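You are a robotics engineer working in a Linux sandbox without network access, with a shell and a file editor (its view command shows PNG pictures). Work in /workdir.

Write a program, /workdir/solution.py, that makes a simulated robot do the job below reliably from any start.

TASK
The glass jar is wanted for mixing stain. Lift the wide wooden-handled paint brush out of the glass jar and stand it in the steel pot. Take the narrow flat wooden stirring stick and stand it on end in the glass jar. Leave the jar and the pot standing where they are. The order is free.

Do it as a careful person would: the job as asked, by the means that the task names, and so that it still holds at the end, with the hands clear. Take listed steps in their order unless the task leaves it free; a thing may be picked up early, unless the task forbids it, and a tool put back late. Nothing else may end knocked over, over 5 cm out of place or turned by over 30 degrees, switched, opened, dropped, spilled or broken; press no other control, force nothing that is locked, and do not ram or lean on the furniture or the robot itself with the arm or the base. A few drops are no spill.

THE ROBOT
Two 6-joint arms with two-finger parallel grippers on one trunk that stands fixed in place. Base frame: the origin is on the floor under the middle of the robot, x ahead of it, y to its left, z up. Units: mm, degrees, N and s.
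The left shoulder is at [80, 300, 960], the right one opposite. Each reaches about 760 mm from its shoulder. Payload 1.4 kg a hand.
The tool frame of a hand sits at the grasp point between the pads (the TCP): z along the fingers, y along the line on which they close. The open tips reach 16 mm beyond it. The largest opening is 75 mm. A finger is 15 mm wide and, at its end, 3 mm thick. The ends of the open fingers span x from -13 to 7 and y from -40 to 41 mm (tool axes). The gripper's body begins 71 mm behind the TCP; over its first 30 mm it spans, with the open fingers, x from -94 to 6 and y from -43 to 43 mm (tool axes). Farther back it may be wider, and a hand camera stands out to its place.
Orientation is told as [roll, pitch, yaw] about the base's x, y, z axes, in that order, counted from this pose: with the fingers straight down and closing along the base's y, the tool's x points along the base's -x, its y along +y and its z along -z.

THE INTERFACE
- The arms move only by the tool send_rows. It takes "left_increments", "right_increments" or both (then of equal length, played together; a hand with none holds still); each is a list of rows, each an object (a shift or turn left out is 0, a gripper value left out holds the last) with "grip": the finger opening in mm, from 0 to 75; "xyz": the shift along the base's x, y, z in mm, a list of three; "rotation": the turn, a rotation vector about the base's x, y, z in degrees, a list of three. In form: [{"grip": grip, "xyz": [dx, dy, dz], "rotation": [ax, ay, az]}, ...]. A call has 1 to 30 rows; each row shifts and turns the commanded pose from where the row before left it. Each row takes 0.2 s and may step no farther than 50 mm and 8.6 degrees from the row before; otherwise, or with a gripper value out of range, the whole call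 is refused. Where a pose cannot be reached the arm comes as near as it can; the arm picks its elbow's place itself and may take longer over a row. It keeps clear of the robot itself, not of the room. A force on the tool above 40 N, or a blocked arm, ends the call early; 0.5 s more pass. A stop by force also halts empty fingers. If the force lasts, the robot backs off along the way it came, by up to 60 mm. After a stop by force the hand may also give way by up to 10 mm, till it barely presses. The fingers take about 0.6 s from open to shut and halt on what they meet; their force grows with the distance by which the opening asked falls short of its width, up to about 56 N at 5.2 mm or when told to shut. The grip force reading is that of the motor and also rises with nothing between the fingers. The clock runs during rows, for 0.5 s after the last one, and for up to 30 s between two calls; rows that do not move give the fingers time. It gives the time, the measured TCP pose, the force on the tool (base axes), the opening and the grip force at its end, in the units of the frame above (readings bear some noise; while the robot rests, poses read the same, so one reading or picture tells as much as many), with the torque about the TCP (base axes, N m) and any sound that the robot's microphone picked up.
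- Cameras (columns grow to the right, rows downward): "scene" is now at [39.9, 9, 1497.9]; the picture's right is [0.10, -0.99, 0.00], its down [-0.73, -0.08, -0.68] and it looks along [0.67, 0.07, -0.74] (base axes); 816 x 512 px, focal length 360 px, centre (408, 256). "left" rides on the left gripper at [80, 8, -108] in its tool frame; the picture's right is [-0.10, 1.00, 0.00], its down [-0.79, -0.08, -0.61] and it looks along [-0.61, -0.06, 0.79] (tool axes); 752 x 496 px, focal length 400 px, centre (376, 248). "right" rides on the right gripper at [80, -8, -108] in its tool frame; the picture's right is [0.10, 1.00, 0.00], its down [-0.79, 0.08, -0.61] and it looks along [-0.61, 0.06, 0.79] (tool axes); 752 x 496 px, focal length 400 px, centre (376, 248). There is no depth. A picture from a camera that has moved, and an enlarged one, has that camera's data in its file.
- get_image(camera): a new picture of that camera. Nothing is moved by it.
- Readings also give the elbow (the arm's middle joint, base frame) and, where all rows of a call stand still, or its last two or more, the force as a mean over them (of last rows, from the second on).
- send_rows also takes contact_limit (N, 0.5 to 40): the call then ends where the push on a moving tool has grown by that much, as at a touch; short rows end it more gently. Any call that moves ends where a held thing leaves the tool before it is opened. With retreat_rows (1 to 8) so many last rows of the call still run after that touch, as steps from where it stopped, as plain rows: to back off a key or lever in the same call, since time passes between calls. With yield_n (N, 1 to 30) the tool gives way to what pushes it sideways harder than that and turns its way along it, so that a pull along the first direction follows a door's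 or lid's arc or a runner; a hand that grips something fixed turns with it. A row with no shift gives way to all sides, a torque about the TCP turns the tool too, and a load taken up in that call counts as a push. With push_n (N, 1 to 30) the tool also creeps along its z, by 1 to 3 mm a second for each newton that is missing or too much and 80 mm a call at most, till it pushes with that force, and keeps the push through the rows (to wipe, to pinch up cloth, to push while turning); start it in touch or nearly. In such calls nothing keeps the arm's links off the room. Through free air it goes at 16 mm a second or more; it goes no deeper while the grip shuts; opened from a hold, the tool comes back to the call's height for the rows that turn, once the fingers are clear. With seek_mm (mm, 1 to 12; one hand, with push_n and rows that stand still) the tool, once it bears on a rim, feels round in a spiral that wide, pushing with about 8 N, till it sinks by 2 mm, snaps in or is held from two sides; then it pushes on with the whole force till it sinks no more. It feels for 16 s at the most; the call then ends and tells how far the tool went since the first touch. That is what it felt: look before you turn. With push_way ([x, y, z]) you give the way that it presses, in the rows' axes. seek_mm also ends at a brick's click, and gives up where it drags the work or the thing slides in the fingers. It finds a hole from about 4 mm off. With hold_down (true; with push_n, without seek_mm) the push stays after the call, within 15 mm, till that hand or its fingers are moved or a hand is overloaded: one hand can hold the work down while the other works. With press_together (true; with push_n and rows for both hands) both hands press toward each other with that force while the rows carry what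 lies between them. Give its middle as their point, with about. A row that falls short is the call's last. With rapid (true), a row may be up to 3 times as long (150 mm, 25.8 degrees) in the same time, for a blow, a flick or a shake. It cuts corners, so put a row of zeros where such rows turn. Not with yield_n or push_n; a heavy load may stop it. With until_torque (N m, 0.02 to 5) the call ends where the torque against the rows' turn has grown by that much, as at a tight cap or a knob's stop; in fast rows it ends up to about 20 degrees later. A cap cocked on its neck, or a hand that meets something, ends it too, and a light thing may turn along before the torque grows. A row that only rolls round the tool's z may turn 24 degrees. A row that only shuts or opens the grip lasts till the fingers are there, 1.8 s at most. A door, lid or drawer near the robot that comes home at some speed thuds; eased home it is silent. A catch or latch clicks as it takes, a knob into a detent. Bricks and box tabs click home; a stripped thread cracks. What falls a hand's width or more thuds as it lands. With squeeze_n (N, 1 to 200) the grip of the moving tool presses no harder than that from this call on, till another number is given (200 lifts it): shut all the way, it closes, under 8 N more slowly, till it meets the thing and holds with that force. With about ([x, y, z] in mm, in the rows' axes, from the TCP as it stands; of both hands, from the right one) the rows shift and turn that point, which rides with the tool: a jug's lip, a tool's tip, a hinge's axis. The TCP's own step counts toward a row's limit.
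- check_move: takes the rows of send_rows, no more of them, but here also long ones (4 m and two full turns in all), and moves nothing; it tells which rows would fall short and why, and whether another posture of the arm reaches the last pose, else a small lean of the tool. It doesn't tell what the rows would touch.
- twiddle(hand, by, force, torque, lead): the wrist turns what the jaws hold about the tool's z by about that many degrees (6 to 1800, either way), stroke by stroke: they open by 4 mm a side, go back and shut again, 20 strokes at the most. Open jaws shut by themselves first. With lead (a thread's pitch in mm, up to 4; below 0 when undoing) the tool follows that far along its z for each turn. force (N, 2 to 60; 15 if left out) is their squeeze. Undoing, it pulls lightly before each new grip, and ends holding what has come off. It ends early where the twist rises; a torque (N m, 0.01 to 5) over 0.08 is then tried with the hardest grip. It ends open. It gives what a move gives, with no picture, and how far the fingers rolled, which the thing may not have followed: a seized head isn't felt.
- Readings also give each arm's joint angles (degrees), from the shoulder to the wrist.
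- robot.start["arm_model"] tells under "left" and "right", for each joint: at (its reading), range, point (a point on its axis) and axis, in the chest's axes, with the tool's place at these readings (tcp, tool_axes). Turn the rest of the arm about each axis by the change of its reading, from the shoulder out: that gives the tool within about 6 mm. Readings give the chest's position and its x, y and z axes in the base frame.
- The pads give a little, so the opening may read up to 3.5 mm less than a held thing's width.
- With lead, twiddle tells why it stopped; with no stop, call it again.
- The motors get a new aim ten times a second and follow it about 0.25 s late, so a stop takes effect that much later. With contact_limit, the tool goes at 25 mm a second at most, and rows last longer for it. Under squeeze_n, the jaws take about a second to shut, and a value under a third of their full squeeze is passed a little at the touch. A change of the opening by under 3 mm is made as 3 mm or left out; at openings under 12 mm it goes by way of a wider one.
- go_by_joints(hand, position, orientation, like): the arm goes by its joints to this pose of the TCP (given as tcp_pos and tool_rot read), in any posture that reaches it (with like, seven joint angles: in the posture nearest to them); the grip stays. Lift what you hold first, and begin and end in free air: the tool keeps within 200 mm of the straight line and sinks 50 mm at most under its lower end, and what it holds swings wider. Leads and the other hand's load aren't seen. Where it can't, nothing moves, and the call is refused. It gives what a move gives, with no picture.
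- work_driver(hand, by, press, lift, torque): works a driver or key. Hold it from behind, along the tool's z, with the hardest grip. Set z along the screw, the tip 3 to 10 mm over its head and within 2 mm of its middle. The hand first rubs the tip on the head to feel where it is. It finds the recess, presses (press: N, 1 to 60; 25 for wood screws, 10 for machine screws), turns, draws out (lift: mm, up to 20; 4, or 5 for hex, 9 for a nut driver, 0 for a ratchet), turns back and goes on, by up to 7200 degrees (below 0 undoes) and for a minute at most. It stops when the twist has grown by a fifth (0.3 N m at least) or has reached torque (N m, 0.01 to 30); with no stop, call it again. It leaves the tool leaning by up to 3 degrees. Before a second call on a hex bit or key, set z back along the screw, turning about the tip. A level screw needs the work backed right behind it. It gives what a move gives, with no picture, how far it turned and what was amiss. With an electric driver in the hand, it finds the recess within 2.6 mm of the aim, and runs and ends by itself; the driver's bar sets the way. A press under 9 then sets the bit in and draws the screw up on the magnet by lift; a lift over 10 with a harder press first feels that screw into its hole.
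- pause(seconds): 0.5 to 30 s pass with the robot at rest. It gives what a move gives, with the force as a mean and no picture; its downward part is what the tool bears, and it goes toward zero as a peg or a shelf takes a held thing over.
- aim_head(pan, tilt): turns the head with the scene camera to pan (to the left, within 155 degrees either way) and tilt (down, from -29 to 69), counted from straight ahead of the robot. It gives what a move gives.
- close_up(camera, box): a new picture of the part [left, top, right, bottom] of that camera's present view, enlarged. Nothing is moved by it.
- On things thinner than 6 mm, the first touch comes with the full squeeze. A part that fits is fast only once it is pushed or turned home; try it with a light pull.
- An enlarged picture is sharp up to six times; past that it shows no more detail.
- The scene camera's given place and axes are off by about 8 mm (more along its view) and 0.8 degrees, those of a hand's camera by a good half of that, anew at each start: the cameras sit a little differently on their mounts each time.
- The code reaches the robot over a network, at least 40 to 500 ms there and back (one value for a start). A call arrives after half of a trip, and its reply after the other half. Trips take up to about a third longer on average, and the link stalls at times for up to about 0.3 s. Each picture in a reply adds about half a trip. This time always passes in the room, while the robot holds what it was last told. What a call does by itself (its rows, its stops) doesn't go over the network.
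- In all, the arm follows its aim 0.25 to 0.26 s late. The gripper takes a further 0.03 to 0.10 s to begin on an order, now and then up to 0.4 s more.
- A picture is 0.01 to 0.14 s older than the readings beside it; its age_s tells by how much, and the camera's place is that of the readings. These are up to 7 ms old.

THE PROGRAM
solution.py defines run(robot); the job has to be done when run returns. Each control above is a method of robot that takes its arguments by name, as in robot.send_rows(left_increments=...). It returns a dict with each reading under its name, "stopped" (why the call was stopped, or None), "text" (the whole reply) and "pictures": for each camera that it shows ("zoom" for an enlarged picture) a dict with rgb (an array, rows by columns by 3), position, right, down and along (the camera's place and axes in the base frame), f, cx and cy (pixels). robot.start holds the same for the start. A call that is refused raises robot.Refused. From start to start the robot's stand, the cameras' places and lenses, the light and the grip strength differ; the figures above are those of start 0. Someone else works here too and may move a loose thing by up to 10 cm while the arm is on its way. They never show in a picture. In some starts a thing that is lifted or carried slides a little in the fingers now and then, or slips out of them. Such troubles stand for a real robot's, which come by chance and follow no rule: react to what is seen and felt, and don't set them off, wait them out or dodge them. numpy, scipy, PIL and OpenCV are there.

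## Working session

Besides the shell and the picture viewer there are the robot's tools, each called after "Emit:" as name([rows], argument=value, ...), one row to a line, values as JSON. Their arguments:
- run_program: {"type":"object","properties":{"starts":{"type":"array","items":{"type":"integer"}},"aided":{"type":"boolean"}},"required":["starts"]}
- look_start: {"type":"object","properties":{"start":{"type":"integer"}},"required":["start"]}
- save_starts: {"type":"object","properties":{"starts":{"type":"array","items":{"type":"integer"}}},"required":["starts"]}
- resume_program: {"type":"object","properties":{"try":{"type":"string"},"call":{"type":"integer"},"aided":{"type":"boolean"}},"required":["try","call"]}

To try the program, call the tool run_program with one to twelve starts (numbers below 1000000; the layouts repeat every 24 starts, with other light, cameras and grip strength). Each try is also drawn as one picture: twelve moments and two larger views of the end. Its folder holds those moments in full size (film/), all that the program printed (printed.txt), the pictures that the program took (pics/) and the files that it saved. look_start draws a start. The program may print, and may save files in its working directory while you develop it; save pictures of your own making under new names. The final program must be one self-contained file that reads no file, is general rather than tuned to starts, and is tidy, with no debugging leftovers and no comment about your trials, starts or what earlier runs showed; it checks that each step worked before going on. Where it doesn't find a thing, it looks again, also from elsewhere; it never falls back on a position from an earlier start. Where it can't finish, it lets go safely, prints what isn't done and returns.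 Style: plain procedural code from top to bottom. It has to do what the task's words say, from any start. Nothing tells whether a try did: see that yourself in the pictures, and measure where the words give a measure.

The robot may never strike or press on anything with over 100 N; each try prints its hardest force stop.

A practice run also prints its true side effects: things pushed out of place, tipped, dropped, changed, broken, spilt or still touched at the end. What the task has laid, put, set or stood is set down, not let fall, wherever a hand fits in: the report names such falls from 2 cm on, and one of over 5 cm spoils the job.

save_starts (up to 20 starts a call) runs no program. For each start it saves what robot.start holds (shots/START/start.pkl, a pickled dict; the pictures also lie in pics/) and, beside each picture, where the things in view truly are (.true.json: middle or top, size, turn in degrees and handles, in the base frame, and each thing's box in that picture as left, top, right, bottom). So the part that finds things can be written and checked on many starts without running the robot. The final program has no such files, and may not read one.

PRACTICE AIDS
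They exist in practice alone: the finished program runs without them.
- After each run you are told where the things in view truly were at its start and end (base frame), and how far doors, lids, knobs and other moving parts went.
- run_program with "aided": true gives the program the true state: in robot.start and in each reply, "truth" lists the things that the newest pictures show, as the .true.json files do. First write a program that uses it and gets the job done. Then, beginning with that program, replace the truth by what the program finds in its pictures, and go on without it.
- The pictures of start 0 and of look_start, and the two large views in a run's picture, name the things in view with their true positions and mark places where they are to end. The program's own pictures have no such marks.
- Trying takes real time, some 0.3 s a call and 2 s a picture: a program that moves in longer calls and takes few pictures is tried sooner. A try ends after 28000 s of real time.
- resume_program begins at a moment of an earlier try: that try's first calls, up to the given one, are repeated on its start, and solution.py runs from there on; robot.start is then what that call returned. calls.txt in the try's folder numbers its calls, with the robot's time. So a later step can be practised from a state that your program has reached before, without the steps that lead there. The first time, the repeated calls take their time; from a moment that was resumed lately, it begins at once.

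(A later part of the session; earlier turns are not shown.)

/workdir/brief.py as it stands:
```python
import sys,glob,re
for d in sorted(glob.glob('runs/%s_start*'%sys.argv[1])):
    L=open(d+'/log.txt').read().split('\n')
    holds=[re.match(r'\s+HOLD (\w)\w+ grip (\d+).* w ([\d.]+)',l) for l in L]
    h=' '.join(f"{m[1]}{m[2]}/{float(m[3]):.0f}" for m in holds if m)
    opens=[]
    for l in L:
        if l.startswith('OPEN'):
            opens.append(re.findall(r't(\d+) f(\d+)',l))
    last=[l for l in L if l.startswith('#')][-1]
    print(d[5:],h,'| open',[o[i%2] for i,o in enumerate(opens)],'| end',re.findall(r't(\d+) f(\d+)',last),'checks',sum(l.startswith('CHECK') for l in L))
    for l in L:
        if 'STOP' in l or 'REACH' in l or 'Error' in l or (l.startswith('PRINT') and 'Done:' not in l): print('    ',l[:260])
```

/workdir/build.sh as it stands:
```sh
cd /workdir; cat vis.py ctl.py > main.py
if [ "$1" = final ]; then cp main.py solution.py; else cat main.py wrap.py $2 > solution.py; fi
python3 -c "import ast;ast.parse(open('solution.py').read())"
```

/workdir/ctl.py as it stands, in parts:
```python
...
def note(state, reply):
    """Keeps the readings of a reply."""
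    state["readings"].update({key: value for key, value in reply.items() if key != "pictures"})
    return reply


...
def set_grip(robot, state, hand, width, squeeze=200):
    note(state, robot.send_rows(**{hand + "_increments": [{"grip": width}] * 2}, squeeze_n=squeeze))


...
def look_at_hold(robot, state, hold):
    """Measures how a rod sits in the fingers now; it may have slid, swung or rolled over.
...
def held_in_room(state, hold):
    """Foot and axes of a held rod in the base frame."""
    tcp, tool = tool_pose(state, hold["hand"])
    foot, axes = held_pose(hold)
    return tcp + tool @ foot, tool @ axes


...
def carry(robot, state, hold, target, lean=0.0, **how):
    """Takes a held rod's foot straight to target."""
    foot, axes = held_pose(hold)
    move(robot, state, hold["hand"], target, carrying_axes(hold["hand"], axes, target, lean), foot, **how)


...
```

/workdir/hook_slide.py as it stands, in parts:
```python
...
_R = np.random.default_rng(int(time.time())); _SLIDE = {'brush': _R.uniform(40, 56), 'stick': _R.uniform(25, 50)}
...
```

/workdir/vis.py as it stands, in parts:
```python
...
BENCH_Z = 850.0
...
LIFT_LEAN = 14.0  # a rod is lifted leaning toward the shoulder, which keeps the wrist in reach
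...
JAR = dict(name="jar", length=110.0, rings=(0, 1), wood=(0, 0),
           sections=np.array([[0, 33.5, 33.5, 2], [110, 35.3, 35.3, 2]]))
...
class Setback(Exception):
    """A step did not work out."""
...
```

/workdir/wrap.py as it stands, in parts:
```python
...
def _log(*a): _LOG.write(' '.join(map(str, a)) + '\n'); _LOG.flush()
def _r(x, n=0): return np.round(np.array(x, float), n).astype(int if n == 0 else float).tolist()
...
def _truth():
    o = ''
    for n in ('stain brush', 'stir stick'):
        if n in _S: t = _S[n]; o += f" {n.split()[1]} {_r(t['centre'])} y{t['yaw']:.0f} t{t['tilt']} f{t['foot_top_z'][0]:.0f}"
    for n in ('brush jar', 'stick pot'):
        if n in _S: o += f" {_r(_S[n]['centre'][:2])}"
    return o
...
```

Emit:
run_program(starts=[52,53,54,51,48,45], aided=true)

```text
start 52: the program ran to its end; ended at 218 s after 131 calls; force stops 0; side effects: none; picture: runs/022_start52/film.png
truly, at the start (base frame, mm): stain brush middle [650.0, 80.0, 959.0], turned -90.0 degrees; stick pot middle [650.0, -80.0, 915.0], turned -90.0 degrees; stir stick middle [625.0, -80.0, 975.0], turned -90.0 degrees; brush jar middle [650.0, 80.0, 905.0], turned -90.0 degrees; toe kick block middle [785.0, 240.0, 869.0], turned -90.0 degrees; drawer liner panel middle [810.0, -340.0, 856.0], turned -90.0 degrees; staple gun middle [830.0, -200.0, 894.0], turned -82.0 degrees; wall cleat middle [775.0, 530.0, 869.0], turned -88.0 degrees
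truly, at the end (base frame, mm): stain brush middle [632.0, -81.0, 959.0], turned -80.0 degrees; stick pot middle [649.0, -80.0, 915.0], turned -90.0 degrees; stir stick middle [623.0, 95.0, 978.0], turned -116.0 degrees; brush jar middle [650.0, 80.0, 905.0], turned -90.0 degrees; toe kick block middle [785.0, 240.0, 869.0], turned -90.0 degrees
truly, parts that move: staple gun lever turns from 0 (shut) to 19 (open) degrees: -0 at the start, -0 to -0 on the way, -0 at the end; nail slides from 0 (shut) to 14 (open) mm: 0 at the start, 0 to 0 on the way, 0 at the end
Done: the brush stands in the pot and the stick in the jar.

start 53: the program ran to its end; ended at 185 s after 132 calls; force stops 0; side effects: none; picture: runs/022_start53/film.png
truly, at the start (base frame, mm): stain brush middle [550.0, 80.0, 959.0], turned -90.0 degrees; stick pot middle [550.0, -80.0, 915.0], turned -90.0 degrees; stir stick middle [525.0, -80.0, 975.0], turned -90.0 degrees; brush jar middle [550.0, 80.0, 905.0], turned -90.0 degrees; toe kick block middle [685.0, 240.0, 869.0], turned -90.0 degrees; drawer liner panel middle [710.0, -340.0, 856.0], turned -90.0 degrees; staple gun middle [730.0, -200.0, 894.0], turned -82.0 degrees; staple gun lever middle [729.0, -200.0, 967.0], turned to -0.0 degrees (shut 0.0, open 19.0); wall cleat middle [675.0, 530.0, 869.0], turned -88.0 degrees; felted display panel middle [710.0, -40.0, 859.0], turned -92.0 degrees; shelf pin rail middle [810.0, 230.0, 859.0], turned -87.0 degrees
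truly, at the end (base frame, mm): stain brush middle [541.0, -80.0, 959.0], turned -65.0 degrees; stick pot middle [550.0, -80.0, 915.0], turned -90.0 degrees; stir stick middle [521.0, 91.0, 977.0], turned -109.0 degrees; brush jar middle [549.0, 81.0, 905.0], turned -89.0 degrees; toe kick block middle [685.0, 240.0, 869.0], turned -90.0 degrees; staple gun lever middle [729.0, -200.0, 967.0], turned to -0.0 degrees (shut 0.0, open 19.0); staple gun middle [730.0, -200.0, 894.0], turned -82.0 degrees; drawer liner panel middle [710.0, -340.0, 856.0], turned -90.0 degrees; wall cleat middle [675.0, 530.0, 869.0], turned -88.0 degrees
truly, parts that move: staple gun lever turns from 0 (shut) to 19 (open) degrees: -0 at the start, -0 to -0 on the way, -0 at the end; nail slides from 0 (shut) to 14 (open) mm: 0 at the start, 0 to 0 on the way, 0 at the end
Done: the brush stands in the pot and the stick in the jar.

start 54: the program ran to its end; ended at 181 s after 137 calls; force stops 0; side effects: none; picture: runs/022_start54/film.png
truly, at the start (base frame, mm): stain brush middle [600.0, 130.0, 959.0], turned -90.0 degrees; stick pot middle [600.0, -30.0, 915.0], turned -90.0 degrees; stir stick middle [575.0, -30.0, 975.0], turned -90.0 degrees; brush jar middle [600.0, 130.0, 905.0], turned -90.0 degrees; toe kick block middle [735.0, 290.0, 869.0], turned -90.0 degrees; drawer liner panel middle [760.0, -290.0, 856.0], turned -90.0 degrees; staple gun middle [780.0, -150.0, 894.0], turned -82.0 degrees; staple gun lever middle [779.0, -150.0, 967.0], turned to -0.0 degrees (shut 0.0, open 19.0); wall cleat middle [725.0, 580.0, 869.0], turned -88.0 degrees
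truly, at the end (base frame, mm): stain brush middle [592.0, -29.0, 959.0], turned -74.0 degrees; stick pot middle [600.0, -30.0, 915.0], turned -90.0 degrees; stir stick middle [572.0, 136.0, 979.0], turned -107.0 degrees; brush jar middle [600.0, 130.0, 905.0], turned -90.0 degrees; nail middle [745.0, 240.0, 898.0], slid to 0.0 (shut 0.0, open 14.0); toe kick block middle [735.0, 290.0, 869.0], turned -90.0 degrees; staple gun lever middle [779.0, -150.0, 967.0], turned to -0.0 degrees (shut 0.0, open 19.0); drawer liner panel middle [760.0, -290.0, 856.0], turned -90.0 degrees; staple gun middle [780.0, -150.0, 894.0], turned -82.0 degrees
truly, parts that move: staple gun lever turns from 0 (shut) to 19 (open) degrees: -0 at the start, -0 to -0 on the way, -0 at the end; nail slides from 0 (shut) to 14 (open) mm: 0 at the start, 0 to 0 on the way, 0 at the end
Done: the brush stands in the pot and the stick in the jar.

start 51: the program ran to its end; ended at 202 s after 139 calls; force stops 0; side effects: none; picture: runs/022_start51/film.png
truly, at the start (base frame, mm): stain brush middle [600.0, 80.0, 959.0], turned -90.0 degrees; stick pot middle [600.0, -80.0, 915.0], turned -90.0 degrees; stir stick middle [575.0, -80.0, 975.0], turned -90.0 degrees; brush jar middle [600.0, 80.0, 905.0], turned -90.0 degrees; toe kick block middle [735.0, 240.0, 869.0], turned -90.0 degrees; drawer liner panel middle [760.0, -340.0, 856.0], turned -90.0 degrees; staple gun middle [780.0, -200.0, 894.0], turned -82.0 degrees; wall cleat middle [725.0, 530.0, 869.0], turned -88.0 degrees; staple gun lever middle [779.0, -200.0, 967.0], turned to -0.0 degrees (shut 0.0, open 19.0); felted display panel middle [760.0, -40.0, 859.0], turned -92.0 degrees
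truly, at the end (base frame, mm): stain brush middle [614.0, -70.0, 957.0], turned -66.0 degrees; stick pot middle [600.0, -80.0, 915.0], turned -90.0 degrees; stir stick middle [570.0, 89.0, 979.0], turned -111.0 degrees; brush jar middle [597.0, 80.0, 905.0], turned -92.0 degrees; toe kick block middle [735.0, 240.0, 869.0], turned -90.0 degrees; staple gun lever middle [779.0, -200.0, 967.0], turned to -0.0 degrees (shut 0.0, open 19.0); staple gun middle [780.0, -200.0, 894.0], turned -82.0 degrees; drawer liner panel middle [760.0, -340.0, 856.0], turned -90.0 degrees; wall cleat middle [725.0, 530.0, 869.0], turned -88.0 degrees
truly, parts that move: staple gun lever turns from 0 (shut) to 19 (open) degrees: -0 at the start, -0 to -0 on the way, -0 at the end; nail slides from 0 (shut) to 14 (open) mm: 0 at the start, 0 to 0 on the way, 0 at the end
Done: the brush stands in the pot and the stick in the jar.

start 48: the program ran to its end; ended at 190 s after 140 calls; force stops 0; side effects: none; picture: runs/022_start48/film.png
truly, at the start (base frame, mm): stain brush middle [650.0, 80.0, 959.0], turned -90.0 degrees; stick pot middle [650.0, -80.0, 915.0], turned -90.0 degrees; stir stick middle [625.0, -80.0, 975.0], turned -90.0 degrees; brush jar middle [650.0, 80.0, 905.0], turned -90.0 degrees; toe kick block middle [785.0, 240.0, 869.0], turned -90.0 degrees; drawer liner panel middle [810.0, -340.0, 856.0], turned -90.0 degrees; staple gun middle [830.0, -200.0, 894.0], turned -82.0 degrees; wall cleat middle [775.0, 530.0, 869.0], turned -88.0 degrees
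truly, at the end (base frame, mm): stain brush middle [639.0, -80.0, 959.0], turned -74.0 degrees; stick pot middle [650.0, -80.0, 915.0], turned -90.0 degrees; stir stick middle [623.0, 88.0, 979.0], turned -108.0 degrees; brush jar middle [650.0, 80.0, 905.0], turned -90.0 degrees; toe kick block middle [785.0, 240.0, 869.0], turned -90.0 degrees; nail middle [795.0, 190.0, 898.0], slid to 0.0 (shut 0.0, open 14.0)
truly, parts that move: staple gun lever turns from 0 (shut) to 19 (open) degrees: -0 at the start, -0 to -0 on the way, -0 at the end; nail slides from 0 (shut) to 14 (open) mm: 0 at the start, 0 to 0 on the way, 0 at the end; screw slides from 0 (shut) to 16 (open) mm: 0 at the start, 0 to 0 on the way, 0 at the end
Done: the brush stands in the pot and the stick in the jar.

start 45: the program ran to its end; ended at 185 s after 131 calls; force stops 0; side effects: none; picture: runs/022_start45/film.png
truly, at the start (base frame, mm): stain brush middle [550.0, 80.0, 959.0], turned -90.0 degrees; stick pot middle [550.0, -80.0, 915.0], turned -90.0 degrees; stir stick middle [525.0, -80.0, 975.0], turned -90.0 degrees; brush jar middle [550.0, 80.0, 905.0], turned -90.0 degrees; toe kick block middle [685.0, 240.0, 869.0], turned -90.0 degrees; drawer liner panel middle [710.0, -340.0, 856.0], turned -90.0 degrees; staple gun middle [730.0, -200.0, 894.0], turned -82.0 degrees; staple gun lever middle [729.0, -200.0, 967.0], turned to -0.0 degrees (shut 0.0, open 19.0); wall cleat middle [675.0, 530.0, 869.0], turned -88.0 degrees; felted display panel middle [710.0, -40.0, 859.0], turned -92.0 degrees; shelf pin rail middle [810.0, 230.0, 859.0], turned -87.0 degrees
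truly, at the end (base frame, mm): stain brush middle [568.0, -75.0, 958.0], turned -77.0 degrees; stick pot middle [551.0, -80.0, 915.0], turned -91.0 degrees; stir stick middle [518.0, 97.0, 977.0], turned -112.0 degrees; brush jar middle [546.0, 84.0, 905.0], turned -81.0 degrees; staple gun lever middle [729.0, -200.0, 967.0], turned to -0.0 degrees (shut 0.0, open 19.0); staple gun middle [730.0, -200.0, 894.0], turned -82.0 degrees; drawer liner panel middle [710.0, -340.0, 856.0], turned -90.0 degrees; toe kick block middle [685.0, 240.0, 869.0], turned -90.0 degrees; wall cleat middle [675.0, 530.0, 869.0], turned -88.0 degrees; felted display panel middle [710.0, -40.0, 859.0], turned -92.0 degrees
truly, parts that move: staple gun lever turns from 0 (shut) to 19 (open) degrees: -0 at the start, -0 to -0 on the way, -0 at the end; nail slides from 0 (shut) to 14 (open) mm: 0 at the start, 0 to 0 on the way, 0 at the end; spray adhesive button slides from 0 (shut) to 3 (open) mm: -0 at the start, -0 to -0 on the way, -0 at the end
Done: the brush stands in the pot and the stick in the jar.
```

```bash
cd /workdir && python3 brief.py 022; for d in runs/022_start*; do echo $d; grep -h "SLID\|HOVER" $d/log.txt | cut -c1-200; grep -h HOLD $d/log.txt | sed -E 's/.*HOLD (\w+) grip ([0-9]+).*footz ([0-9]+) \|.*brush.* f([0-9]+) stick.* f([0-9]+).*/\1 \2 \3 b\4 s\5;/' | tr '\n' ' '; echo; done
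```

```text
022_start45 s193/22 s248/21 s249/21 s249/21 b154/21 b207/11 b208/11 b211/11 b212/11 s249/21 s249/21 | open [('8', '853'), ('10', '854')] | end [('10', '853'), ('11', '854')] checks 2
022_start48 s198/21 s235/21 s236/21 s235/21 b154/20 b200/12 b201/12 b199/12 b199/12 s236/21 s236/21 s237/21 s237/21 | open [('3', '854'), ('4', '854')] | end [('0', '854'), ('3', '854')] checks 2
022_start51 s194/22 s222/21 s224/21 s223/21 b153/21 b208/10 b209/10 b209/10 b212/10 b214/10 s224/21 s224/21 | open [('0', '854'), ('4', '854')] | end [('13', '853'), ('6', '854')] checks 2
022_start52 s194/22 s230/21 s232/21 s232/21 b152/21 b200/12 b200/12 b201/12 b201/12 s232/21 | open [('4', '854'), ('7', '854')] | end [('6', '854'), ('10', '854')] checks 2
022_start53 s198/22 s241/21 s242/21 s242/21 b156/20 b204/11 b204/11 b208/11 b206/11 s243/21 s244/21 | open [('1', '854'), ('8', '855')] | end [('0', '854'), ('12', '854')] checks 2
022_start54 s194/22 s223/22 s224/22 s223/22 b147/22 b189/14 b189/14 b190/14 b190/14 b190/14 s224/22 s226/22 | open [('2', '854'), ('4', '854')] | end [('0', '854'), ('5', '854')] checks 2
runs/022_start45
SLID stick 50  brush [550, 80, 959] y-90 t0 f854 stick [524, -80, 976] y-90 t15 f855 [550, 80] [550, -80]
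SLID brush 54  brush [550, 80, 959] y-90 t1 f854 stick [522, 272, 1133] y-94 t8 f1009 [550, 80] [551, -80]
HOVER brush est foot-base [3, -1, 161] est mid-base [2, -1, 266] |  brush [560, -91, 1114] y-66 t7 f1007 stick [523, 272, 1134] y-94 t8 f1010 [547, 84] [551, -80]
HOVER stick est foot-base [-2, 1, 161] est mid-base [-1, 1, 286] |  brush [568, -75, 958] y-77 t10 f853 stick [539, 84, 1135] y-114 t3 f1010 [547, 84] [551, -80]
stick 193 855 b854 s854; stick 248 948 b854 s949; stick 249 1015 b854 s1019; stick 249 1007 b854 s1008; brush 154 854 b854 s1009; brush 207 958 b937 s1009; brush 208 1005 b985 s1009; brush 211 1011 b1006 s1009; brush 212 1011 b1007 s1010; stick 249 1013 b853 s1012; stick 249 1012 b853 s1010; 
runs/022_start48
SLID stick 35  brush [650, 80, 959] y-90 t0 f854 stick [625, -80, 976] y-91 t16 f855 [650, 80] [650, -80]
SLID brush 43  brush [650, 80, 959] y-90 t1 f854 stick [601, 266, 1146] y-90 t5 f1021 [650, 80] [650, -80]
HOVER brush est foot-base [2, 1, 165] est mid-base [1, 1, 270] |  brush [636, -81, 1128] y-77 t2 f1022 stick [601, 266, 1145] y-90 t5 f1020 [650, 80] [650, -80]
HOVER stick est foot-base [-2, 4, 142] est mid-base [-2, 4, 267] |  brush [639, -80, 959] y-74 t0 f854 stick [652, 87, 1120] y-107 t4 f995 [650, 80] [650, -80]
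stick 198 852 b854 s854; stick 235 974 b854 s973; stick 236 1011 b854 s1010; stick 235 1018 b854 s1021; brush 154 854 b854 s1021; brush 200 957 b961 s1021; brush 201 1004 b1009 s1020; brush 199 1018 b1022 s1020; brush 199 1015 b1022 s1020; stick 236 1012 b854 s1014; stick 236 992 b854 s991; stick 237 992 b854 s995; stick 237 992 b854 s995; 
runs/022_start51
SLID stick 26  brush [600, 80, 959] y-90 t0 f854 stick [575, -80, 975] y-88 t16 f854 [600, 80] [600, -80]
SLID brush 54  brush [601, 79, 959] y-90 t0 f854 stick [555, 271, 1144] y-92 t4 f1019 [600, 80] [600, -80]
HOVER brush est foot-base [-1, -1, 153] est mid-base [-2, -1, 258] |  brush [592, -80, 1114] y-72 t0 f1009 stick [555, 271, 1145] y-92 t4 f1020 [600, 80] [600, -80]
HOVER stick est foot-base [-2, -1, 156] est mid-base [1, -2, 281] |  brush [614, -70, 957] y-66 t13 f853 stick [596, 81, 1140] y-110 t4 f1015 [600, 80] [600, -80]
stick 194 856 b854 s854; stick 222 983 b854 s980; stick 224 1006 b854 s1005; stick 223 1010 b854 s1017; brush 153 854 b854 s1018; brush 208 949 b943 s1019; brush 209 1006 b999 s1019; brush 209 1014 b1015 s1019; brush 212 1008 b1013 s1019; brush 214 1003 b1009 s1020; stick 224 1013 b853 s1022; stick 224 1006 b853 s1015; 
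runs/022_start52
SLID stick 35  brush [650, 80, 959] y-90 t0 f854 stick [625, -80, 975] y-88 t16 f854 [650, 80] [650, -80]
SLID brush 43  brush [650, 80, 959] y-90 t1 f854 stick [607, 268, 1141] y-92 t5 f1016 [650, 80] [650, -80]
HOVER brush est foot-base [1, -3, 166] est mid-base [1, -3, 271] |  brush [632, -82, 1128] y-78 t4 f1022 stick [608, 269, 1141] y-92 t5 f1016 [650, 80] [650, -80]
HOVER stick est foot-base [0, -1, 162] est mid-base [3, -4, 287] |  brush [632, -81, 959] y-80 t6 f854 stick [653, 81, 1137] y-108 t2 f1012 [650, 80] [649, -80]
stick 194 856 b854 s854; stick 230 979 b854 s975; stick 232 1010 b854 s1006; stick 232 1013 b854 s1015; brush 152 854 b854 s1016; brush 200 955 b965 s1016; brush 200 1007 b1017 s1016; brush 201 1013 b1020 s1016; brush 201 1015 b1022 s1016; stick 232 1012 b854 s1009; 
runs/022_start53
SLID stick 48  brush [550, 80, 959] y-90 t0 f854 stick [525, -82, 975] y-82 t17 f854 [550, 80] [550, -80]
SLID brush 47  brush [551, 79, 959] y-90 t1 f854 stick [516, 269, 1131] y-84 t7 f1006 [550, 80] [550, -80]
HOVER brush est foot-base [-2, -2, 164] est mid-base [-1, -1, 269] |  brush [544, -82, 1122] y-66 t1 f1017 stick [517, 269, 1132] y-84 t7 f1007 [550, 80] [550, -80]
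HOVER stick est foot-base [0, 0, 160] est mid-base [0, 0, 285] |  brush [541, -80, 959] y-65 t0 f854 stick [544, 82, 1137] y-103 t2 f1012 [550, 80] [550, -80]
stick 198 853 b854 s854; stick 241 961 b854 s959; stick 242 1016 b854 s1016; stick 242 1003 b854 s1004; brush 156 854 b854 s1006; brush 204 961 b957 s1007; brush 204 1006 b1002 s1007; brush 208 1010 b1015 s1007; brush 206 1014 b1016 s1007; stick 243 1010 b854 s1013; stick 244 1010 b854 s1012; 
runs/022_start54
SLID stick 27  brush [600, 130, 959] y-90 t0 f854 stick [575, -30, 975] y-90 t16 f854 [600, 130] [600, -30]
SLID brush 42  brush [600, 130, 960] y-90 t1 f854 stick [555, 318, 1136] y-90 t5 f1011 [600, 130] [600, -30]
HOVER brush est foot-base [2, 0, 162] est mid-base [1, -1, 267] |  brush [595, -31, 1124] y-74 t2 f1019 stick [555, 318, 1137] y-90 t5 f1012 [600, 130] [600, -30]
HOVER stick est foot-base [1, -1, 160] est mid-base [0, -1, 285] |  brush [592, -29, 959] y-74 t0 f854 stick [599, 128, 1140] y-109 t1 f1015 [600, 130] [600, -30]
stick 194 855 b854 s854; stick 223 977 b854 s973; stick 224 1008 b854 s1005; stick 223 1008 b854 s1010; brush 147 853 b854 s1011; brush 189 971 b972 s1012; brush 189 1006 b1006 s1012; brush 190 1011 b1015 s1012; brush 190 1009 b1015 s1012; brush 190 1012 b1019 s1012; stick 224 1012 b854 s1015; stick 226 1010 b854 s1014; 
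```

```bash
cd /workdir && cat > hook_mix.py <<'E'

_DROPS = {'brush': 2, 'stick': 2}; _R = np.random.default_rng(int(time.time()))
_lift_clear = lift_clear
def lift_clear(robot, state, hold, over):
    n = hold['rod']['name']
    if _DROPS[n] > 0 and held_in_room(state, hold)[0][2] < 880:
        _DROPS[n] -= 1
        look_at_hold(robot, state, hold)
        h = _R.uniform(40, 90)
        carry(robot, state, hold, np.r_[over[:2] + _R.normal(size=2) * 4, BENCH_Z + h], LIFT_LEAN * h / 160, step=14)
        set_grip(robot, state, hold['hand'], 40)
        note(state, robot.pause(seconds=1))
        _log('DROPPED', n, _truth())
        set_grip(robot, state, hold['hand'], 75)
        raise Setback('forced drop')
    _lift_clear(robot, state, hold, over)
_look_at_vessel = look_at_vessel
def look_at_vessel(robot, state, vessel):
    n = vessel['name']; true = state[n].copy(); fake = _R.random() < .4
    if fake:
        other = state['pot' if vessel is JAR else 'jar']
        while True:
            a = _R.uniform(0, 6.28); p = true + _R.uniform(60, 100) * np.array([np.cos(a), np.sin(a), 0])
            if np.linalg.norm(p - other) > 80: break
        state[n] = p
    try: return _look_at_vessel(robot, state, vessel)
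    finally:
        if fake: _log('FAKE', n, _r(p - true), 'found', _r(state[n] - true))
E
sh build.sh dev hook_mix.py
```

```text
(no output)
```

Emit:
run_program(starts=[52,53,54,51,41,46], aided=true)

```text
start 52: the program ran to its end; ended at 551 s after 353 calls; force stops 0; side effects: stir stick on the floor; picture: runs/023_start52/film.png
truly, at the start (base frame, mm): stain brush middle [650.0, 80.0, 959.0], turned -90.0 degrees; stick pot middle [650.0, -80.0, 915.0], turned -90.0 degrees; stir stick middle [625.0, -80.0, 975.0], turned -90.0 degrees; brush jar middle [650.0, 80.0, 905.0], turned -90.0 degrees; toe kick block middle [785.0, 240.0, 869.0], turned -90.0 degrees; drawer liner panel middle [810.0, -340.0, 856.0], turned -90.0 degrees; staple gun middle [830.0, -200.0, 894.0], turned -82.0 degrees; wall cleat middle [775.0, 530.0, 869.0], turned -88.0 degrees
truly, at the end (base frame, mm): stain brush middle [649.0, -80.0, 959.0], turned -69.0 degrees; stick pot middle [650.0, -82.0, 915.0], turned -92.0 degrees; brush jar middle [649.0, 79.0, 905.0], turned -89.0 degrees; nail middle [795.0, 290.0, 898.0], slid to 0.0 (shut 0.0, open 14.0); toe kick block middle [785.0, 240.0, 869.0], turned -90.0 degrees; nail middle [795.0, 190.0, 898.0], slid to 0.0 (shut 0.0, open 14.0)
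truly, parts that move: staple gun lever turns from 0 (shut) to 19 (open) degrees: -0 at the start, -0 to -0 on the way, -0 at the end; nail slides from 0 (shut) to 14 (open) mm: 0 at the start, 0 to 0 on the way, 0 at the end; screw slides from 0 (shut) to 16 (open) mm: 0 at the start, 0 to 0 on the way, 0 at the end
Setback: forced drop
Setback: forced drop
Setback: forced drop
Setback: forced drop
Setback: the stick does not go down into the jar
Setback: the stick stands in neither vessel
Setback: the stick stands in neither vessel
Setback: the stick stands in neither vessel
Not done: the stick is not seen to stand in the jar.

start 53: the program ran to its end; ended at 317 s after 255 calls; force stops 0; side effects: none; picture: runs/023_start53/film.png
truly, at the start (base frame, mm): stain brush middle [550.0, 80.0, 959.0], turned -90.0 degrees; stick pot middle [550.0, -80.0, 915.0], turned -90.0 degrees; stir stick middle [525.0, -80.0, 975.0], turned -90.0 degrees; brush jar middle [550.0, 80.0, 905.0], turned -90.0 degrees; toe kick block middle [685.0, 240.0, 869.0], turned -90.0 degrees; drawer liner panel middle [710.0, -340.0, 856.0], turned -90.0 degrees; staple gun middle [730.0, -200.0, 894.0], turned -82.0 degrees; staple gun lever middle [729.0, -200.0, 967.0], turned to -0.0 degrees (shut 0.0, open 19.0); wall cleat middle [675.0, 530.0, 869.0], turned -88.0 degrees; felted display panel middle [710.0, -40.0, 859.0], turned -92.0 degrees; shelf pin rail middle [810.0, 230.0, 859.0], turned -87.0 degrees
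truly, at the end (base frame, mm): stain brush middle [543.0, -81.0, 959.0], turned -68.0 degrees; stick pot middle [551.0, -81.0, 915.0], turned -92.0 degrees; stir stick middle [521.0, 86.0, 976.0], turned 160.0 degrees; brush jar middle [545.0, 79.0, 905.0], turned -91.0 degrees; toe kick block middle [685.0, 240.0, 869.0], turned -90.0 degrees; staple gun lever middle [729.0, -200.0, 967.0], turned to -0.0 degrees (shut 0.0, open 19.0); staple gun middle [730.0, -200.0, 894.0], turned -82.0 degrees; drawer liner panel middle [710.0, -340.0, 856.0], turned -90.0 degrees; wall cleat middle [675.0, 530.0, 869.0], turned -88.0 degrees
truly, parts that move: staple gun lever turns from 0 (shut) to 19 (open) degrees: -0 at the start, -0 to -0 on the way, -0 at the end; nail slides from 0 (shut) to 14 (open) mm: 0 at the start, 0 to 0 on the way, 0 at the end; screw slides from 0 (shut) to 16 (open) mm: 0 at the start, 0 to 0 on the way, 0 at the end
Setback: forced drop
Setback: forced drop
Setback: forced drop
Setback: stopped in row 11 (right hand): the held thing left the tool; the commanded pose is now the measured one
Done: the brush stands in the pot and the stick in the jar.

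start 54: the program ran to its end; ended at 306 s after 257 calls; force stops 0; side effects: none; picture: runs/023_start54/film.png
truly, at the start (base frame, mm): stain brush middle [600.0, 130.0, 959.0], turned -90.0 degrees; stick pot middle [600.0, -30.0, 915.0], turned -90.0 degrees; stir stick middle [575.0, -30.0, 975.0], turned -90.0 degrees; brush jar middle [600.0, 130.0, 905.0], turned -90.0 degrees; toe kick block middle [735.0, 290.0, 869.0], turned -90.0 degrees; drawer liner panel middle [760.0, -290.0, 856.0], turned -90.0 degrees; staple gun middle [780.0, -150.0, 894.0], turned -82.0 degrees; staple gun lever middle [779.0, -150.0, 967.0], turned to -0.0 degrees (shut 0.0, open 19.0); wall cleat middle [725.0, 580.0, 869.0], turned -88.0 degrees
truly, at the end (base frame, mm): stain brush middle [595.0, -32.0, 959.0], turned -63.0 degrees; stick pot middle [600.0, -30.0, 915.0], turned -90.0 degrees; stir stick middle [569.0, 135.0, 978.0], turned -108.0 degrees; brush jar middle [597.0, 127.0, 905.0], turned -92.0 degrees; nail middle [745.0, 240.0, 898.0], slid to 0.0 (shut 0.0, open 14.0); toe kick block middle [735.0, 290.0, 869.0], turned -90.0 degrees; staple gun lever middle [779.0, -150.0, 967.0], turned to -0.0 degrees (shut 0.0, open 19.0); drawer liner panel middle [760.0, -290.0, 856.0], turned -90.0 degrees; staple gun middle [780.0, -150.0, 894.0], turned -82.0 degrees
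truly, parts that move: staple gun lever turns from 0 (shut) to 19 (open) degrees: -0 at the start, -0 to -0 on the way, -0 at the end; nail slides from 0 (shut) to 14 (open) mm: 0 at the start, 0 to 0 on the way, 0 at the end
Setback: forced drop
Setback: forced drop
Setback: forced drop
Setback: forced drop
Done: the brush stands in the pot and the stick in the jar.

start 51: the program ran to its end; ended at 374 s after 280 calls; force stops 0; side effects: none; picture: runs/023_start51/film.png
truly, at the start (base frame, mm): stain brush middle [600.0, 80.0, 959.0], turned -90.0 degrees; stick pot middle [600.0, -80.0, 915.0], turned -90.0 degrees; stir stick middle [575.0, -80.0, 975.0], turned -90.0 degrees; brush jar middle [600.0, 80.0, 905.0], turned -90.0 degrees; toe kick block middle [735.0, 240.0, 869.0], turned -90.0 degrees; drawer liner panel middle [760.0, -340.0, 856.0], turned -90.0 degrees; staple gun middle [780.0, -200.0, 894.0], turned -82.0 degrees; wall cleat middle [725.0, 530.0, 869.0], turned -88.0 degrees; staple gun lever middle [779.0, -200.0, 967.0], turned to -0.0 degrees (shut 0.0, open 19.0); felted display panel middle [760.0, -40.0, 859.0], turned -92.0 degrees
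truly, at the end (base frame, mm): stain brush middle [594.0, -80.0, 959.0], turned -70.0 degrees; stick pot middle [600.0, -80.0, 915.0], turned -90.0 degrees; stir stick middle [568.0, 88.0, 967.0], turned -109.0 degrees; brush jar middle [597.0, 78.0, 905.0], turned -91.0 degrees; toe kick block middle [735.0, 240.0, 869.0], turned -90.0 degrees; staple gun lever middle [779.0, -200.0, 967.0], turned to -0.0 degrees (shut 0.0, open 19.0); staple gun middle [780.0, -200.0, 894.0], turned -82.0 degrees; drawer liner panel middle [760.0, -340.0, 856.0], turned -90.0 degrees; wall cleat middle [725.0, 530.0, 869.0], turned -88.0 degrees
truly, parts that move: staple gun lever turns from 0 (shut) to 19 (open) degrees: -0 at the start, -0 to -0 on the way, -0 at the end; nail slides from 0 (shut) to 14 (open) mm: 0 at the start, 0 to 0 on the way, 0 at the end
Setback: forced drop
Setback: forced drop
Setback: forced drop
Setback: forced drop
Setback: stopped in row 9 (right hand): the held thing left the tool; the commanded pose is now the measured one
Done: the brush stands in the pot and the stick in the jar.

start 41: the program ran to its end; ended at 313 s after 251 calls; force stops 0; side effects: none; picture: runs/023_start41/film.png
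truly, at the start (base frame, mm): stain brush middle [550.0, 80.0, 959.0], turned -90.0 degrees; stick pot middle [550.0, -80.0, 915.0], turned -90.0 degrees; stir stick middle [525.0, -80.0, 975.0], turned -90.0 degrees; brush jar middle [550.0, 80.0, 905.0], turned -90.0 degrees; toe kick block middle [685.0, 240.0, 869.0], turned -90.0 degrees; drawer liner panel middle [710.0, -340.0, 856.0], turned -90.0 degrees; staple gun middle [730.0, -200.0, 894.0], turned -82.0 degrees; staple gun lever middle [729.0, -200.0, 967.0], turned to -0.0 degrees (shut 0.0, open 19.0); wall cleat middle [675.0, 530.0, 869.0], turned -88.0 degrees; screw middle [683.0, 530.0, 900.0], slid to 0.0 (shut 0.0, open 16.0); felted display panel middle [710.0, -40.0, 859.0], turned -92.0 degrees; shelf pin rail middle [810.0, 230.0, 859.0], turned -87.0 degrees
truly, at the end (base frame, mm): stain brush middle [532.0, -88.0, 959.0], turned -63.0 degrees; stick pot middle [550.0, -80.0, 915.0], turned -90.0 degrees; stir stick middle [524.0, 99.0, 977.0], turned -129.0 degrees; brush jar middle [549.0, 80.0, 905.0], turned -90.0 degrees; toe kick block middle [685.0, 240.0, 869.0], turned -90.0 degrees; nail middle [695.0, 190.0, 898.0], slid to 0.0 (shut 0.0, open 14.0); staple gun lever middle [729.0, -200.0, 967.0], turned to -0.0 degrees (shut 0.0, open 19.0); staple gun middle [730.0, -200.0, 894.0], turned -82.0 degrees; drawer liner panel middle [710.0, -340.0, 856.0], turned -90.0 degrees; wall cleat middle [675.0, 530.0, 869.0], turned -88.0 degrees
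truly, parts that move: staple gun lever turns from 0 (shut) to 19 (open) degrees: -0 at the start, -0 to -0 on the way, -0 at the end; screw slides from 0 (shut) to 16 (open) mm: 0 at the start, 0 to 0 on the way, 0 at the end; nail slides from 0 (shut) to 14 (open) mm: 0 at the start, 0 to 0 on the way, 0 at the end
Setback: forced drop
Setback: forced drop
Setback: forced drop
Setback: forced drop
Done: the brush stands in the pot and the stick in the jar.

start 46: the program ran to its end; ended at 335 s after 254 calls; force stops 0; side effects: none; picture: runs/023_start46/film.png
truly, at the start (base frame, mm): stain brush middle [600.0, 130.0, 959.0], turned -90.0 degrees; stick pot middle [600.0, -30.0, 915.0], turned -90.0 degrees; stir stick middle [575.0, -30.0, 975.0], turned -90.0 degrees; brush jar middle [600.0, 130.0, 905.0], turned -90.0 degrees; toe kick block middle [735.0, 290.0, 869.0], turned -90.0 degrees; drawer liner panel middle [760.0, -290.0, 856.0], turned -90.0 degrees; staple gun middle [780.0, -150.0, 894.0], turned -82.0 degrees; staple gun lever middle [779.0, -150.0, 967.0], turned to -0.0 degrees (shut 0.0, open 19.0); wall cleat middle [725.0, 580.0, 869.0], turned -88.0 degrees
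truly, at the end (base frame, mm): stain brush middle [591.0, -33.0, 959.0], turned -68.0 degrees; stick pot middle [599.0, -32.0, 915.0], turned -94.0 degrees; stir stick middle [562.0, 142.0, 979.0], turned -112.0 degrees; brush jar middle [589.0, 130.0, 905.0], turned -86.0 degrees; toe kick block middle [735.0, 290.0, 869.0], turned -90.0 degrees; drawer liner panel middle [760.0, -290.0, 856.0], turned -90.0 degrees; staple gun lever middle [779.0, -150.0, 967.0], turned to -0.0 degrees (shut 0.0, open 19.0); staple gun middle [780.0, -150.0, 894.0], turned -82.0 degrees
truly, parts that move: staple gun lever turns from 0 (shut) to 19 (open) degrees: -0 at the start, -0 to -0 on the way, -0 at the end; nail slides from 0 (shut) to 14 (open) mm: 0 at the start, 0 to 0 on the way, 0 at the end; screw slides from 0 (shut) to 16 (open) mm: 0 at the start, 0 to 0 on the way, 0 at the end
Setback: forced drop
Setback: forced drop
Setback: forced drop
Setback: forced drop
Done: the brush stands in the pot and the stick in the jar.
```

```bash
cd /workdir; grep -h FAKE runs/023_start*/log.txt | awk '{print}' | cut -c1-70 | column -c 200 | head -30; n=$(grep -n "does not go down" runs/023_start52/log.txt | head -1 | cut -d: -f1); grep -n "HOLD stick\|DROPPED" runs/023_start52/log.txt | cut -c1-210 | head -30; echo; sed -n "$((n-42)),$((n+14))p" runs/023_start52/log.txt | sed -E 's/brush \[[^]]*\] y-?[0-9]+ t[0-9]+ f[0-9]+//; s/advance>//; s/(look_at_hold|centre_over|look_at_vessel)>\1/\1/g' | cut -c1-230
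```

```text
29:   HOLD stick grip 194 at [0, -1, -8] axis [0, -1] roll -1 w 21.8 footz 854 |  brush [650, 80, 959] y-90 t0 f854 stick [625, -79, 977] y-92 t16 f856 [650, 80] [650, -80]
32:DROPPED stick  brush [650, 80, 959] y-90 t0 f854 stick [628, -75, 971] y-105 t21 f854 [650, 80] [650, -80]
58:   HOLD stick grip 194 at [0, -1, -7] axis [0, -2] roll 0 w 21.8 footz 854 |  brush [650, 80, 959] y-90 t0 f854 stick [628, -74, 971] y-106 t21 f854 [650, 80] [650, -80]
61:DROPPED stick  brush [650, 80, 959] y-90 t0 f854 stick [645, -59, 971] y-166 t22 f854 [650, 80] [651, -81]
86:   HOLD stick grip 196 at [0, 0, -4] axis [0, -7] roll 83 w 2 footz 855 |  brush [650, 80, 959] y-90 t0 f854 stick [644, -58, 973] y-176 t23 f856 [650, 80] [650, -81]
93:   HOLD stick grip 196 at [0, 0, -4] axis [0, -7] roll 83 w 2 footz 1004 |  brush [650, 80, 959] y-90 t0 f854 stick [630, -79, 1129] y146 t7 f1003 [650, 80] [650, -82]
100:   HOLD stick grip 196 at [0, 0, -4] axis [0, -7] roll 83 w 2 footz 1066 |  brush [650, 80, 959] y-90 t0 f854 stick [626, -75, 1190] y146 t8 f1065 [650, 80] [650, -82]
109:   HOLD stick grip 196 at [0, 0, -4] axis [0, -7] roll 83 w 2 footz 1070 |  brush [650, 80, 959] y-90 t0 f854 stick [614, 266, 1200] y176 t4 f1075 [650, 80] [650, -82]
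129:DROPPED brush  brush [635, 65, 956] y-50 t16 f853 stick [614, 267, 1201] y176 t4 f1076 [650, 80] [650, -82]
137:   HOLD stick grip 196 at [0, 0, -3] axis [1, -6] roll -77 w 3.0 footz 1070 |  brush [635, 65, 956] y-50 t16 f853 stick [614, 267, 1201] y176 t4 f1076 [650, 80] [650, -82]
144:   HOLD stick grip 224 at [0, -3, -2] axis [0, -7] roll -104 w 3.0 footz 977 |  brush [635, 65, 956] y-50 t16 f853 stick [622, 268, 1135] y176 t4 f1010 [650, 80] [650, -82]
170:DROPPED brush  brush [630, 68, 957] y-57 t13 f853 stick [621, 268, 1134] y176 t4 f1009 [650, 80] [650, -82]
178:   HOLD stick grip 220 at [0, -1, 0] axis [0, -6] roll 104 w 3.0 footz 980 |  brush [630, 68, 957] y-57 t13 f853 stick [621, 268, 1134] y176 t4 f1009 [650, 80] [650, -82]
185:   HOLD stick grip 220 at [0, -1, 0] axis [0, -6] roll 104 w 3.0 footz 1009 |  brush [630, 68, 957] y-57 t13 f853 stick [595, 268, 1161] y176 t8 f1035 [650, 80] [650, -82]
192:   HOLD stick grip 220 at [0, -1, 0] axis [0, -6] roll 104 w 3.0 footz 1041 |  brush [630, 68, 957] y-57 t13 f853 stick [593, 267, 1192] y176 t9 f1067 [650, 80] [650, -82]
195:   HOLD stick grip 250 at [0, -2, -1] axis [1, -6] roll 97 w 3.0 footz 1016 |  brush [630, 68, 957] y-57 t13 f853 stick [609, 266, 1201] y176 t4 f1076 [650, 80] [650, -82]
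280:   HOLD stick grip 244 at [0, -1, 0] axis [0, -6] roll 103 w 3.0 footz 1011 |  brush [649, -80, 959] y-69 t0 f854 stick [646, 125, 1189] y163 t6 f1064 [649, 79] [650, -82]
285:   HOLD stick grip 234 at [0, -1, 0] axis [0, -5] roll 103 w 3.0 footz 1030 |  brush [649, -80, 959] y-69 t0 f854 stick [644, 121, 1196] y163 t5 f1071 [649, 79] [650, -82]
290:   HOLD stick grip 235 at [0, -1, 0] axis [0, -5] roll 103 w 3.0 footz 1025 |  brush [649, -80, 959] y-69 t0 f854 stick [645, 119, 1192] y163 t5 f1066 [649, 79] [650, -82]
298:   HOLD stick grip 231 at [0, -1, 0] axis [0, -5] roll 103 w 3.0 footz 1026 |  brush [649, -80, 959] y-69 t0 f854 stick [645, 114, 1188] y162 t6 f1062 [649, 79] [650, -82]
303:   HOLD stick grip 228 at [0, -1, 0] axis [0, -4] roll 103 w 3.0 footz 1020 |  brush [649, -80, 959] y-69 t0 f854 stick [646, 110, 1178] y162 t7 f1053 [649, 79] [650, -82]
309:   HOLD stick grip 228 at [0, -1, 0] axis [0, -4] roll 103 w 3.0 footz 1017 |  brush [649, -80, 959] y-69 t0 f854 stick [651, 85, 1175] y159 t5 f1050 [649, 79] [650, -82]
326:   HOLD stick grip 229 at [0, -1, 0] axis [0, -4] roll 103 w 3.0 footz 947 |  brush [649, -80, 959] y-69 t0 f854 stick [613, 94, 1110] y158 t4 f984 [649, 79] [650, -82]
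334:   HOLD stick grip 229 at [0, -1, 0] axis [0, -4] roll 103 w 3.0 footz 1009 |  brush [649, -80, 959] y-69 t0 f854 stick [582, 106, 1166] y158 t10 f1041 [649, 79] [650, -82]
341:   HOLD stick grip 229 at [0, -1, 0] axis [0, -4] roll 103 w 3.0 footz 1032 |  brush [649, -80, 959] y-69 t0 f854 stick [581, 106, 1190] y158 t11 f1065 [649, 79] [650, -82]
348:   HOLD stick grip 229 at [0, -1, 0] axis [0, -4] roll 103 w 3.0 footz 1039 |  brush [649, -80, 959] y-69 t0 f854 stick [603, 271, 1202] y176 t4 f1077 [649, 79] [650, -82]
359:   HOLD stick grip 234 at [0, -1, 0] axis [0, -4] roll 103 w 3.0 footz 1026 |  brush [649, -80, 959] y-69 t0 f854 stick [643, 103, 1198] y161 t5 f1072 [649, 79] [650, -82]
365:   HOLD stick grip 233 at [0, -1, 0] axis [0, -4] roll 103 w 3.0 footz 1039 |  brush [649, -80, 959] y-69 t0 f854 stick [631, 80, 1197] y158 t5 f1071 [649, 79] [650, -82]
374:   HOLD stick grip 228 at [0, -1, 0] axis [0, -4] roll 103 w 3.0 footz 1053 |  brush [649, -80, 959] y-69 t0 f854 stick [614, 77, 1212] y158 t5 f1086 [649, 79] [650, -82]

   fit123 pic83 put>centre_over>fit_near>fit_thing [3.5, -8.2, -0.0, -0.7, 0.1, 8.1] 0.43 (0.5s)
#222 360.3 put>centre_over>carry l [645, 121, 1264] F[-2, 1, -1] w3.0 |  stick [644, 121, 1196] y163 t5 f1071 [649, 79] [650, -82]  REACH : row 2 (row 2: the arm is stretched; short by 7.0 mm and 1.0 degrees)
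   fit124 pic84 put>centre_over>look_at_hold>fit_held>fit_near>fit_thing [0.0, 0.0, -0.0, 0.3, 0.3, -0.1] 0.91 (0.3s)
   HOLD stick grip 234 at [0, -1, 0] axis [0, -5] roll 103 w 3.0 footz 1030 |   stick [644, 121, 1196] y163 t5 f1071 [649, 79] [650, -82]
   fit125 pic85 put>centre_over>look_at_vessel>fit_vessel [-0.0, 0.0, -0.0] 0.85 (0.1s)
   fit126 pic85 put>centre_over>fit_near>fit_thing [1.5, 1.2, 0.0, -0.6, 0.1, 8.0] 0.44 (0.4s)
#225 363.5 put>centre_over>carry l [646, 119, 1260] F[0, 0, 0] w3.0 |  stick [645, 119, 1192] y163 t5 f1066 [649, 79] [650, -82]  REACH : row 2 (row 2: the arm is stretched; short by 8.0 mm and 1.0 degrees)
   fit127 pic86 put>centre_over>look_at_hold>fit_held>fit_near>fit_thing [-0.0, 0.1, 0.1, -0.1, 0.3, -0.1] 0.96 (0.3s)
   HOLD stick grip 235 at [0, -1, 0] axis [0, -5] roll 103 w 3.0 footz 1025 |   stick [645, 119, 1192] y163 t5 f1066 [649, 79] [650, -82]
   fit128 pic87 put>centre_over>look_at_vessel>fit_vessel [3.2, -19.2, 0.0] 0.37 (0.1s)
   fit129 pic88 put>centre_over>look_at_vessel>fit_vessel [0.2, -89.7, -0.0] 0.85 (0.3s)
   fit130 pic89 put>centre_over>look_at_vessel>fit_vessel [0.2, -0.2, -0.0] 0.85 (0.1s)
FAKE jar [0, 90, 0] found [0, 0, 0]
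   fit131 pic89 put>centre_over>fit_near>fit_thing [0.3, -0.1, -0.0, -0.4, 0.0, 7.9] 0.47 (0.4s)
#230 368.4 put>centre_over>carry l [647, 114, 1258] F[-1, 0, 0] w3.0 |  stick [645, 115, 1189] y162 t5 f1064 [649, 79] [650, -82]  REACH : row 2 (row 2: the arm is stretched; short by 6.0 mm and 0.0 degrees)
   fit132 pic90 put>centre_over>look_at_hold>fit_held>fit_near>fit_thing [0.0, -0.1, -0.0, -0.2, 0.2, 0.1] 0.97 (0.3s)
   HOLD stick grip 231 at [0, -1, 0] axis [0, -5] roll 103 w 3.0 footz 1026 |   stick [645, 114, 1188] y162 t6 f1062 [649, 79] [650, -82]
   fit133 pic91 put>centre_over>look_at_vessel>fit_vessel [-0.2, 0.0, -0.0] 0.84 (0.1s)
   fit134 pic91 put>centre_over>fit_near>fit_thing [0.5, -1.9, -0.0, -0.6, 0.3, 16.4] 0.59 (0.4s)
#233 371.4 put>centre_over>carry l [649, 111, 1248] F[2, 1, -2] w3.0 |  stick [646, 110, 1179] y162 t7 f1053 [649, 79] [650, -82]  REACH : row 2 (row 2: the arm is stretched; short by 7.0 mm and 1.0 degrees)
   fit135 pic92 put>centre_over>look_at_hold>fit_held>fit_near>fit_thing [-0.0, 0.1, 0.0, 0.1, 0.4, -0.1] 0.97 (0.2s)
   HOLD stick grip 228 at [0, -1, 0] axis [0, -4] roll 103 w 3.0 footz 1020 |   stick [646, 110, 1178] y162 t7 f1053 [649, 79] [650, -82]
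   fit136 pic93 put>centre_over>look_at_vessel>fit_vessel [0.2, -0.0, -0.0] 0.84 (0.1s)
   fit137 pic93 put>centre_over>fit_near>fit_thing [1.5, -1.5, 0.0, -0.5, 0.1, 15.8] 0.64 (0.4s)
#236 375.4 put>centre_over>carry l [649, 86, 1249] F[-1, 0, 0] w3.0 |  stick [648, 86, 1184] y159 t5 f1059 [649, 79] [650, -82] 
#237 376.4 put>centre_over>carry l [652, 84, 1245] F[1, 1, 0] w3.0 |  stick [651, 85, 1175] y159 t5 f1050 [649, 79] [650, -82]  REACH : row 1 (row 1: the arm is stretched; short by 4.0 mm and 0.0 degrees)
   fit138 pic94 put>centre_over>look_at_hold>fit_held>fit_near>fit_thing [-0.0, 0.0, 0.0, -0.2, 0.1, -0.0] 0.95 (0.3s)
   HOLD stick grip 228 at [0, -1, 0] axis [0, -4] roll 103 w 3.0 footz 1017 |   stick [651, 85, 1175] y159 t5 f1050 [649, 79] [650, -82]
   fit139 pic95 put>centre_over>look_at_vessel>fit_vessel [-0.0, -0.1, -0.0] 0.85 (0.1s)
   fit140 pic95 put>centre_over>fit_near>fit_thing [0.0, 1.3, -0.0, -0.4, -0.0, 16.4] 0.63 (0.4s)
HOVER stick est foot-base [0, 3, 167] est mid-base [0, 3, 292] |   stick [650, 85, 1175] y159 t5 f1050 [649, 79] [650, -82]
#240 380.1 put>lower>carry l [653, 81, 1230] F[11, -4, 7] w3.0 |  stick [653, 81, 1161] y159 t6 f1036 [649, 79] [650, -82] 
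#241 381.5 put>lower>carry l [653, 82, 1215] F[6, -2, 3] w3.0 |  stick [653, 80, 1147] y159 t6 f1022 [649, 79] [650, -82] 
#242 383.0 put>lower>carry l [651, 81, 1202] F[10, -3, 5] w3.0 |  stick [652, 81, 1134] y159 t6 f1008 [649, 79] [650, -82] 
#243 384.4 put>lower>carry l [651, 83, 1188] F[10, -4, 5] w3.0 |  stick [652, 80, 1120] y158 t5 f995 [649, 79] [650, -82] 
#244 386.2 put>lower>carry l [648, 81, 1173] F[-3, 1, -4] w3.0 |  stick [649, 81, 1105] y158 t5 f980 [649, 79] [650, -82] 
#245 388.0 put>lower>carry l [628, 90, 1161] F[6, -2, 2] w3.0 |  stick [631, 87, 1093] y158 t3 f968 [649, 79] [650, -82] 
#246 389.8 put>lower>carry l [615, 95, 1153] F[7, -3, 3] w3.0 |  stick [622, 90, 1085] y158 t4 f960 [649, 79] [650, -82] 
#247 391.4 put>lower>carry l [614, 96, 1152] F[2, -2, 4] w3.0 |  stick [622, 91, 1086] y158 t5 f960 [649, 79] [650, -82] 
#248 393.3 put>lower>carry l [614, 96, 1151] F[1, -1, 3] w3.0 |  stick [622, 91, 1086] y158 t5 f960 [649, 79] [650, -82] 
#249 395.1 put>lower>carry l [614, 97, 1151] F[0, 0, 3] w3.0 |  stick [622, 91, 1085] y158 t5 f960 [649, 80] [650, -82] 
#250 396.3 put>lower l [612, 98, 1176] F[-7, 1, -4] w3.0 |  stick [613, 94, 1110] y158 t4 f984 [649, 79] [650, -82] 
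PRINT Setback: the stick does not go down into the jar
   fit141 pic96 step_aside>lift_clear>lift_clear>look_at_hold>fit_held>fit_near>fit_thing [0.0, -0.0, -0.0, 0.1, 0.2, 0.0] 0.92 (0.3s)
   HOLD stick grip 229 at [0, -1, 0] axis [0, -4] roll 103 w 3.0 footz 947 |   stick [613, 94, 1110] y158 t4 f984 [649, 79] [650, -82]
#253 401.3 step_aside>lift_clear>lift_clear>carry l [574, 113, 1226] F[6, -2, 3] w3.0 |  stick [586, 105, 1159] y158 t8 f1033 [649, 79] [650, -82] 
#254 402.7 step_aside>lift_clear>lift_clear>carry l [568, 114, 1232] F[6, -3, 3] w3.0 |  stick [582, 106, 1166] y158 t10 f1041 [649, 79] [650, -82] 
   fit142 pic97 step_aside>lift_clear>lift_clear>look_at_hold>fit_held>fit_near>fit_thing [0.0, -0.8, -0.6, -5.0, 0.0, -0.5] 0.95 (0.3s)
   fit143 pic97 step_aside>lift_clear>lift_clear>look_at_hold>fit_held>fit_near>fit_thing [0.0, -0.8, -0.6, -5.0, 0.0, -0.5] 0.95 (0.2s)
   fit144 pic97 step_aside>lift_clear>lift_clear>look_at_hold>fit_held>fit_near>fit_thing [-0.0, 5.9, 2.0, 0.5, 0.7, 0.3] 0.61 (0.2s)
   fit145 pic97 step_aside>lift_clear>lift_clear>look_at_hold>fit_held>fit_near>fit_thing [-0.0, 8.1, 4.8, -2.3, -0.0, 0.3] 0.51 (0.2s)
   fit146 pic97 step_aside>lift_clear>lift_clear>look_at_hold>fit_held>fit_near>fit_thing [-0.0, 4.9, 4.4, -14.8, -0.4, -1.2] 0.57 (0.2s)
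   HOLD stick grip 229 at [0, -1, 0] axis [0, -4] roll 103 w 3.0 footz 1009 |   stick [582, 106, 1166] y158 t10 f1041 [649, 79] [650, -82]
#256 406.1 step_aside>lift_clear>lift_clear>carry l [567, 115, 1256] F[-4, 1, -2] w3.0 |  stick [581, 106, 1190] y158 t11 f1065 [649, 79] [650, -82] 
   fit147 pic98 step_aside>lift_clear>lift_clear>look_at_hold>fit_held>fit_near>fit_thing [0.0, -0.8, -0.6, -4.9, 0.0, -0.4] 0.94 (0.3s)
   fit148 pic98 step_aside>lift_clear>lift_clear>look_at_hold>fit_held>fit_near>fit_thing [0.0, -0.8, -0.6, -4.9, 0.0, -0.4] 0.94 (0.3s)
   fit149 pic98 step_aside>lift_clear>lift_clear>look_at_hold>fit_held>fit_near>fit_thing [-0.0, 6.2, 1.6, -1.7, 1.0, 0.3] 0.58 (0.2s)bash: column: command not found
```

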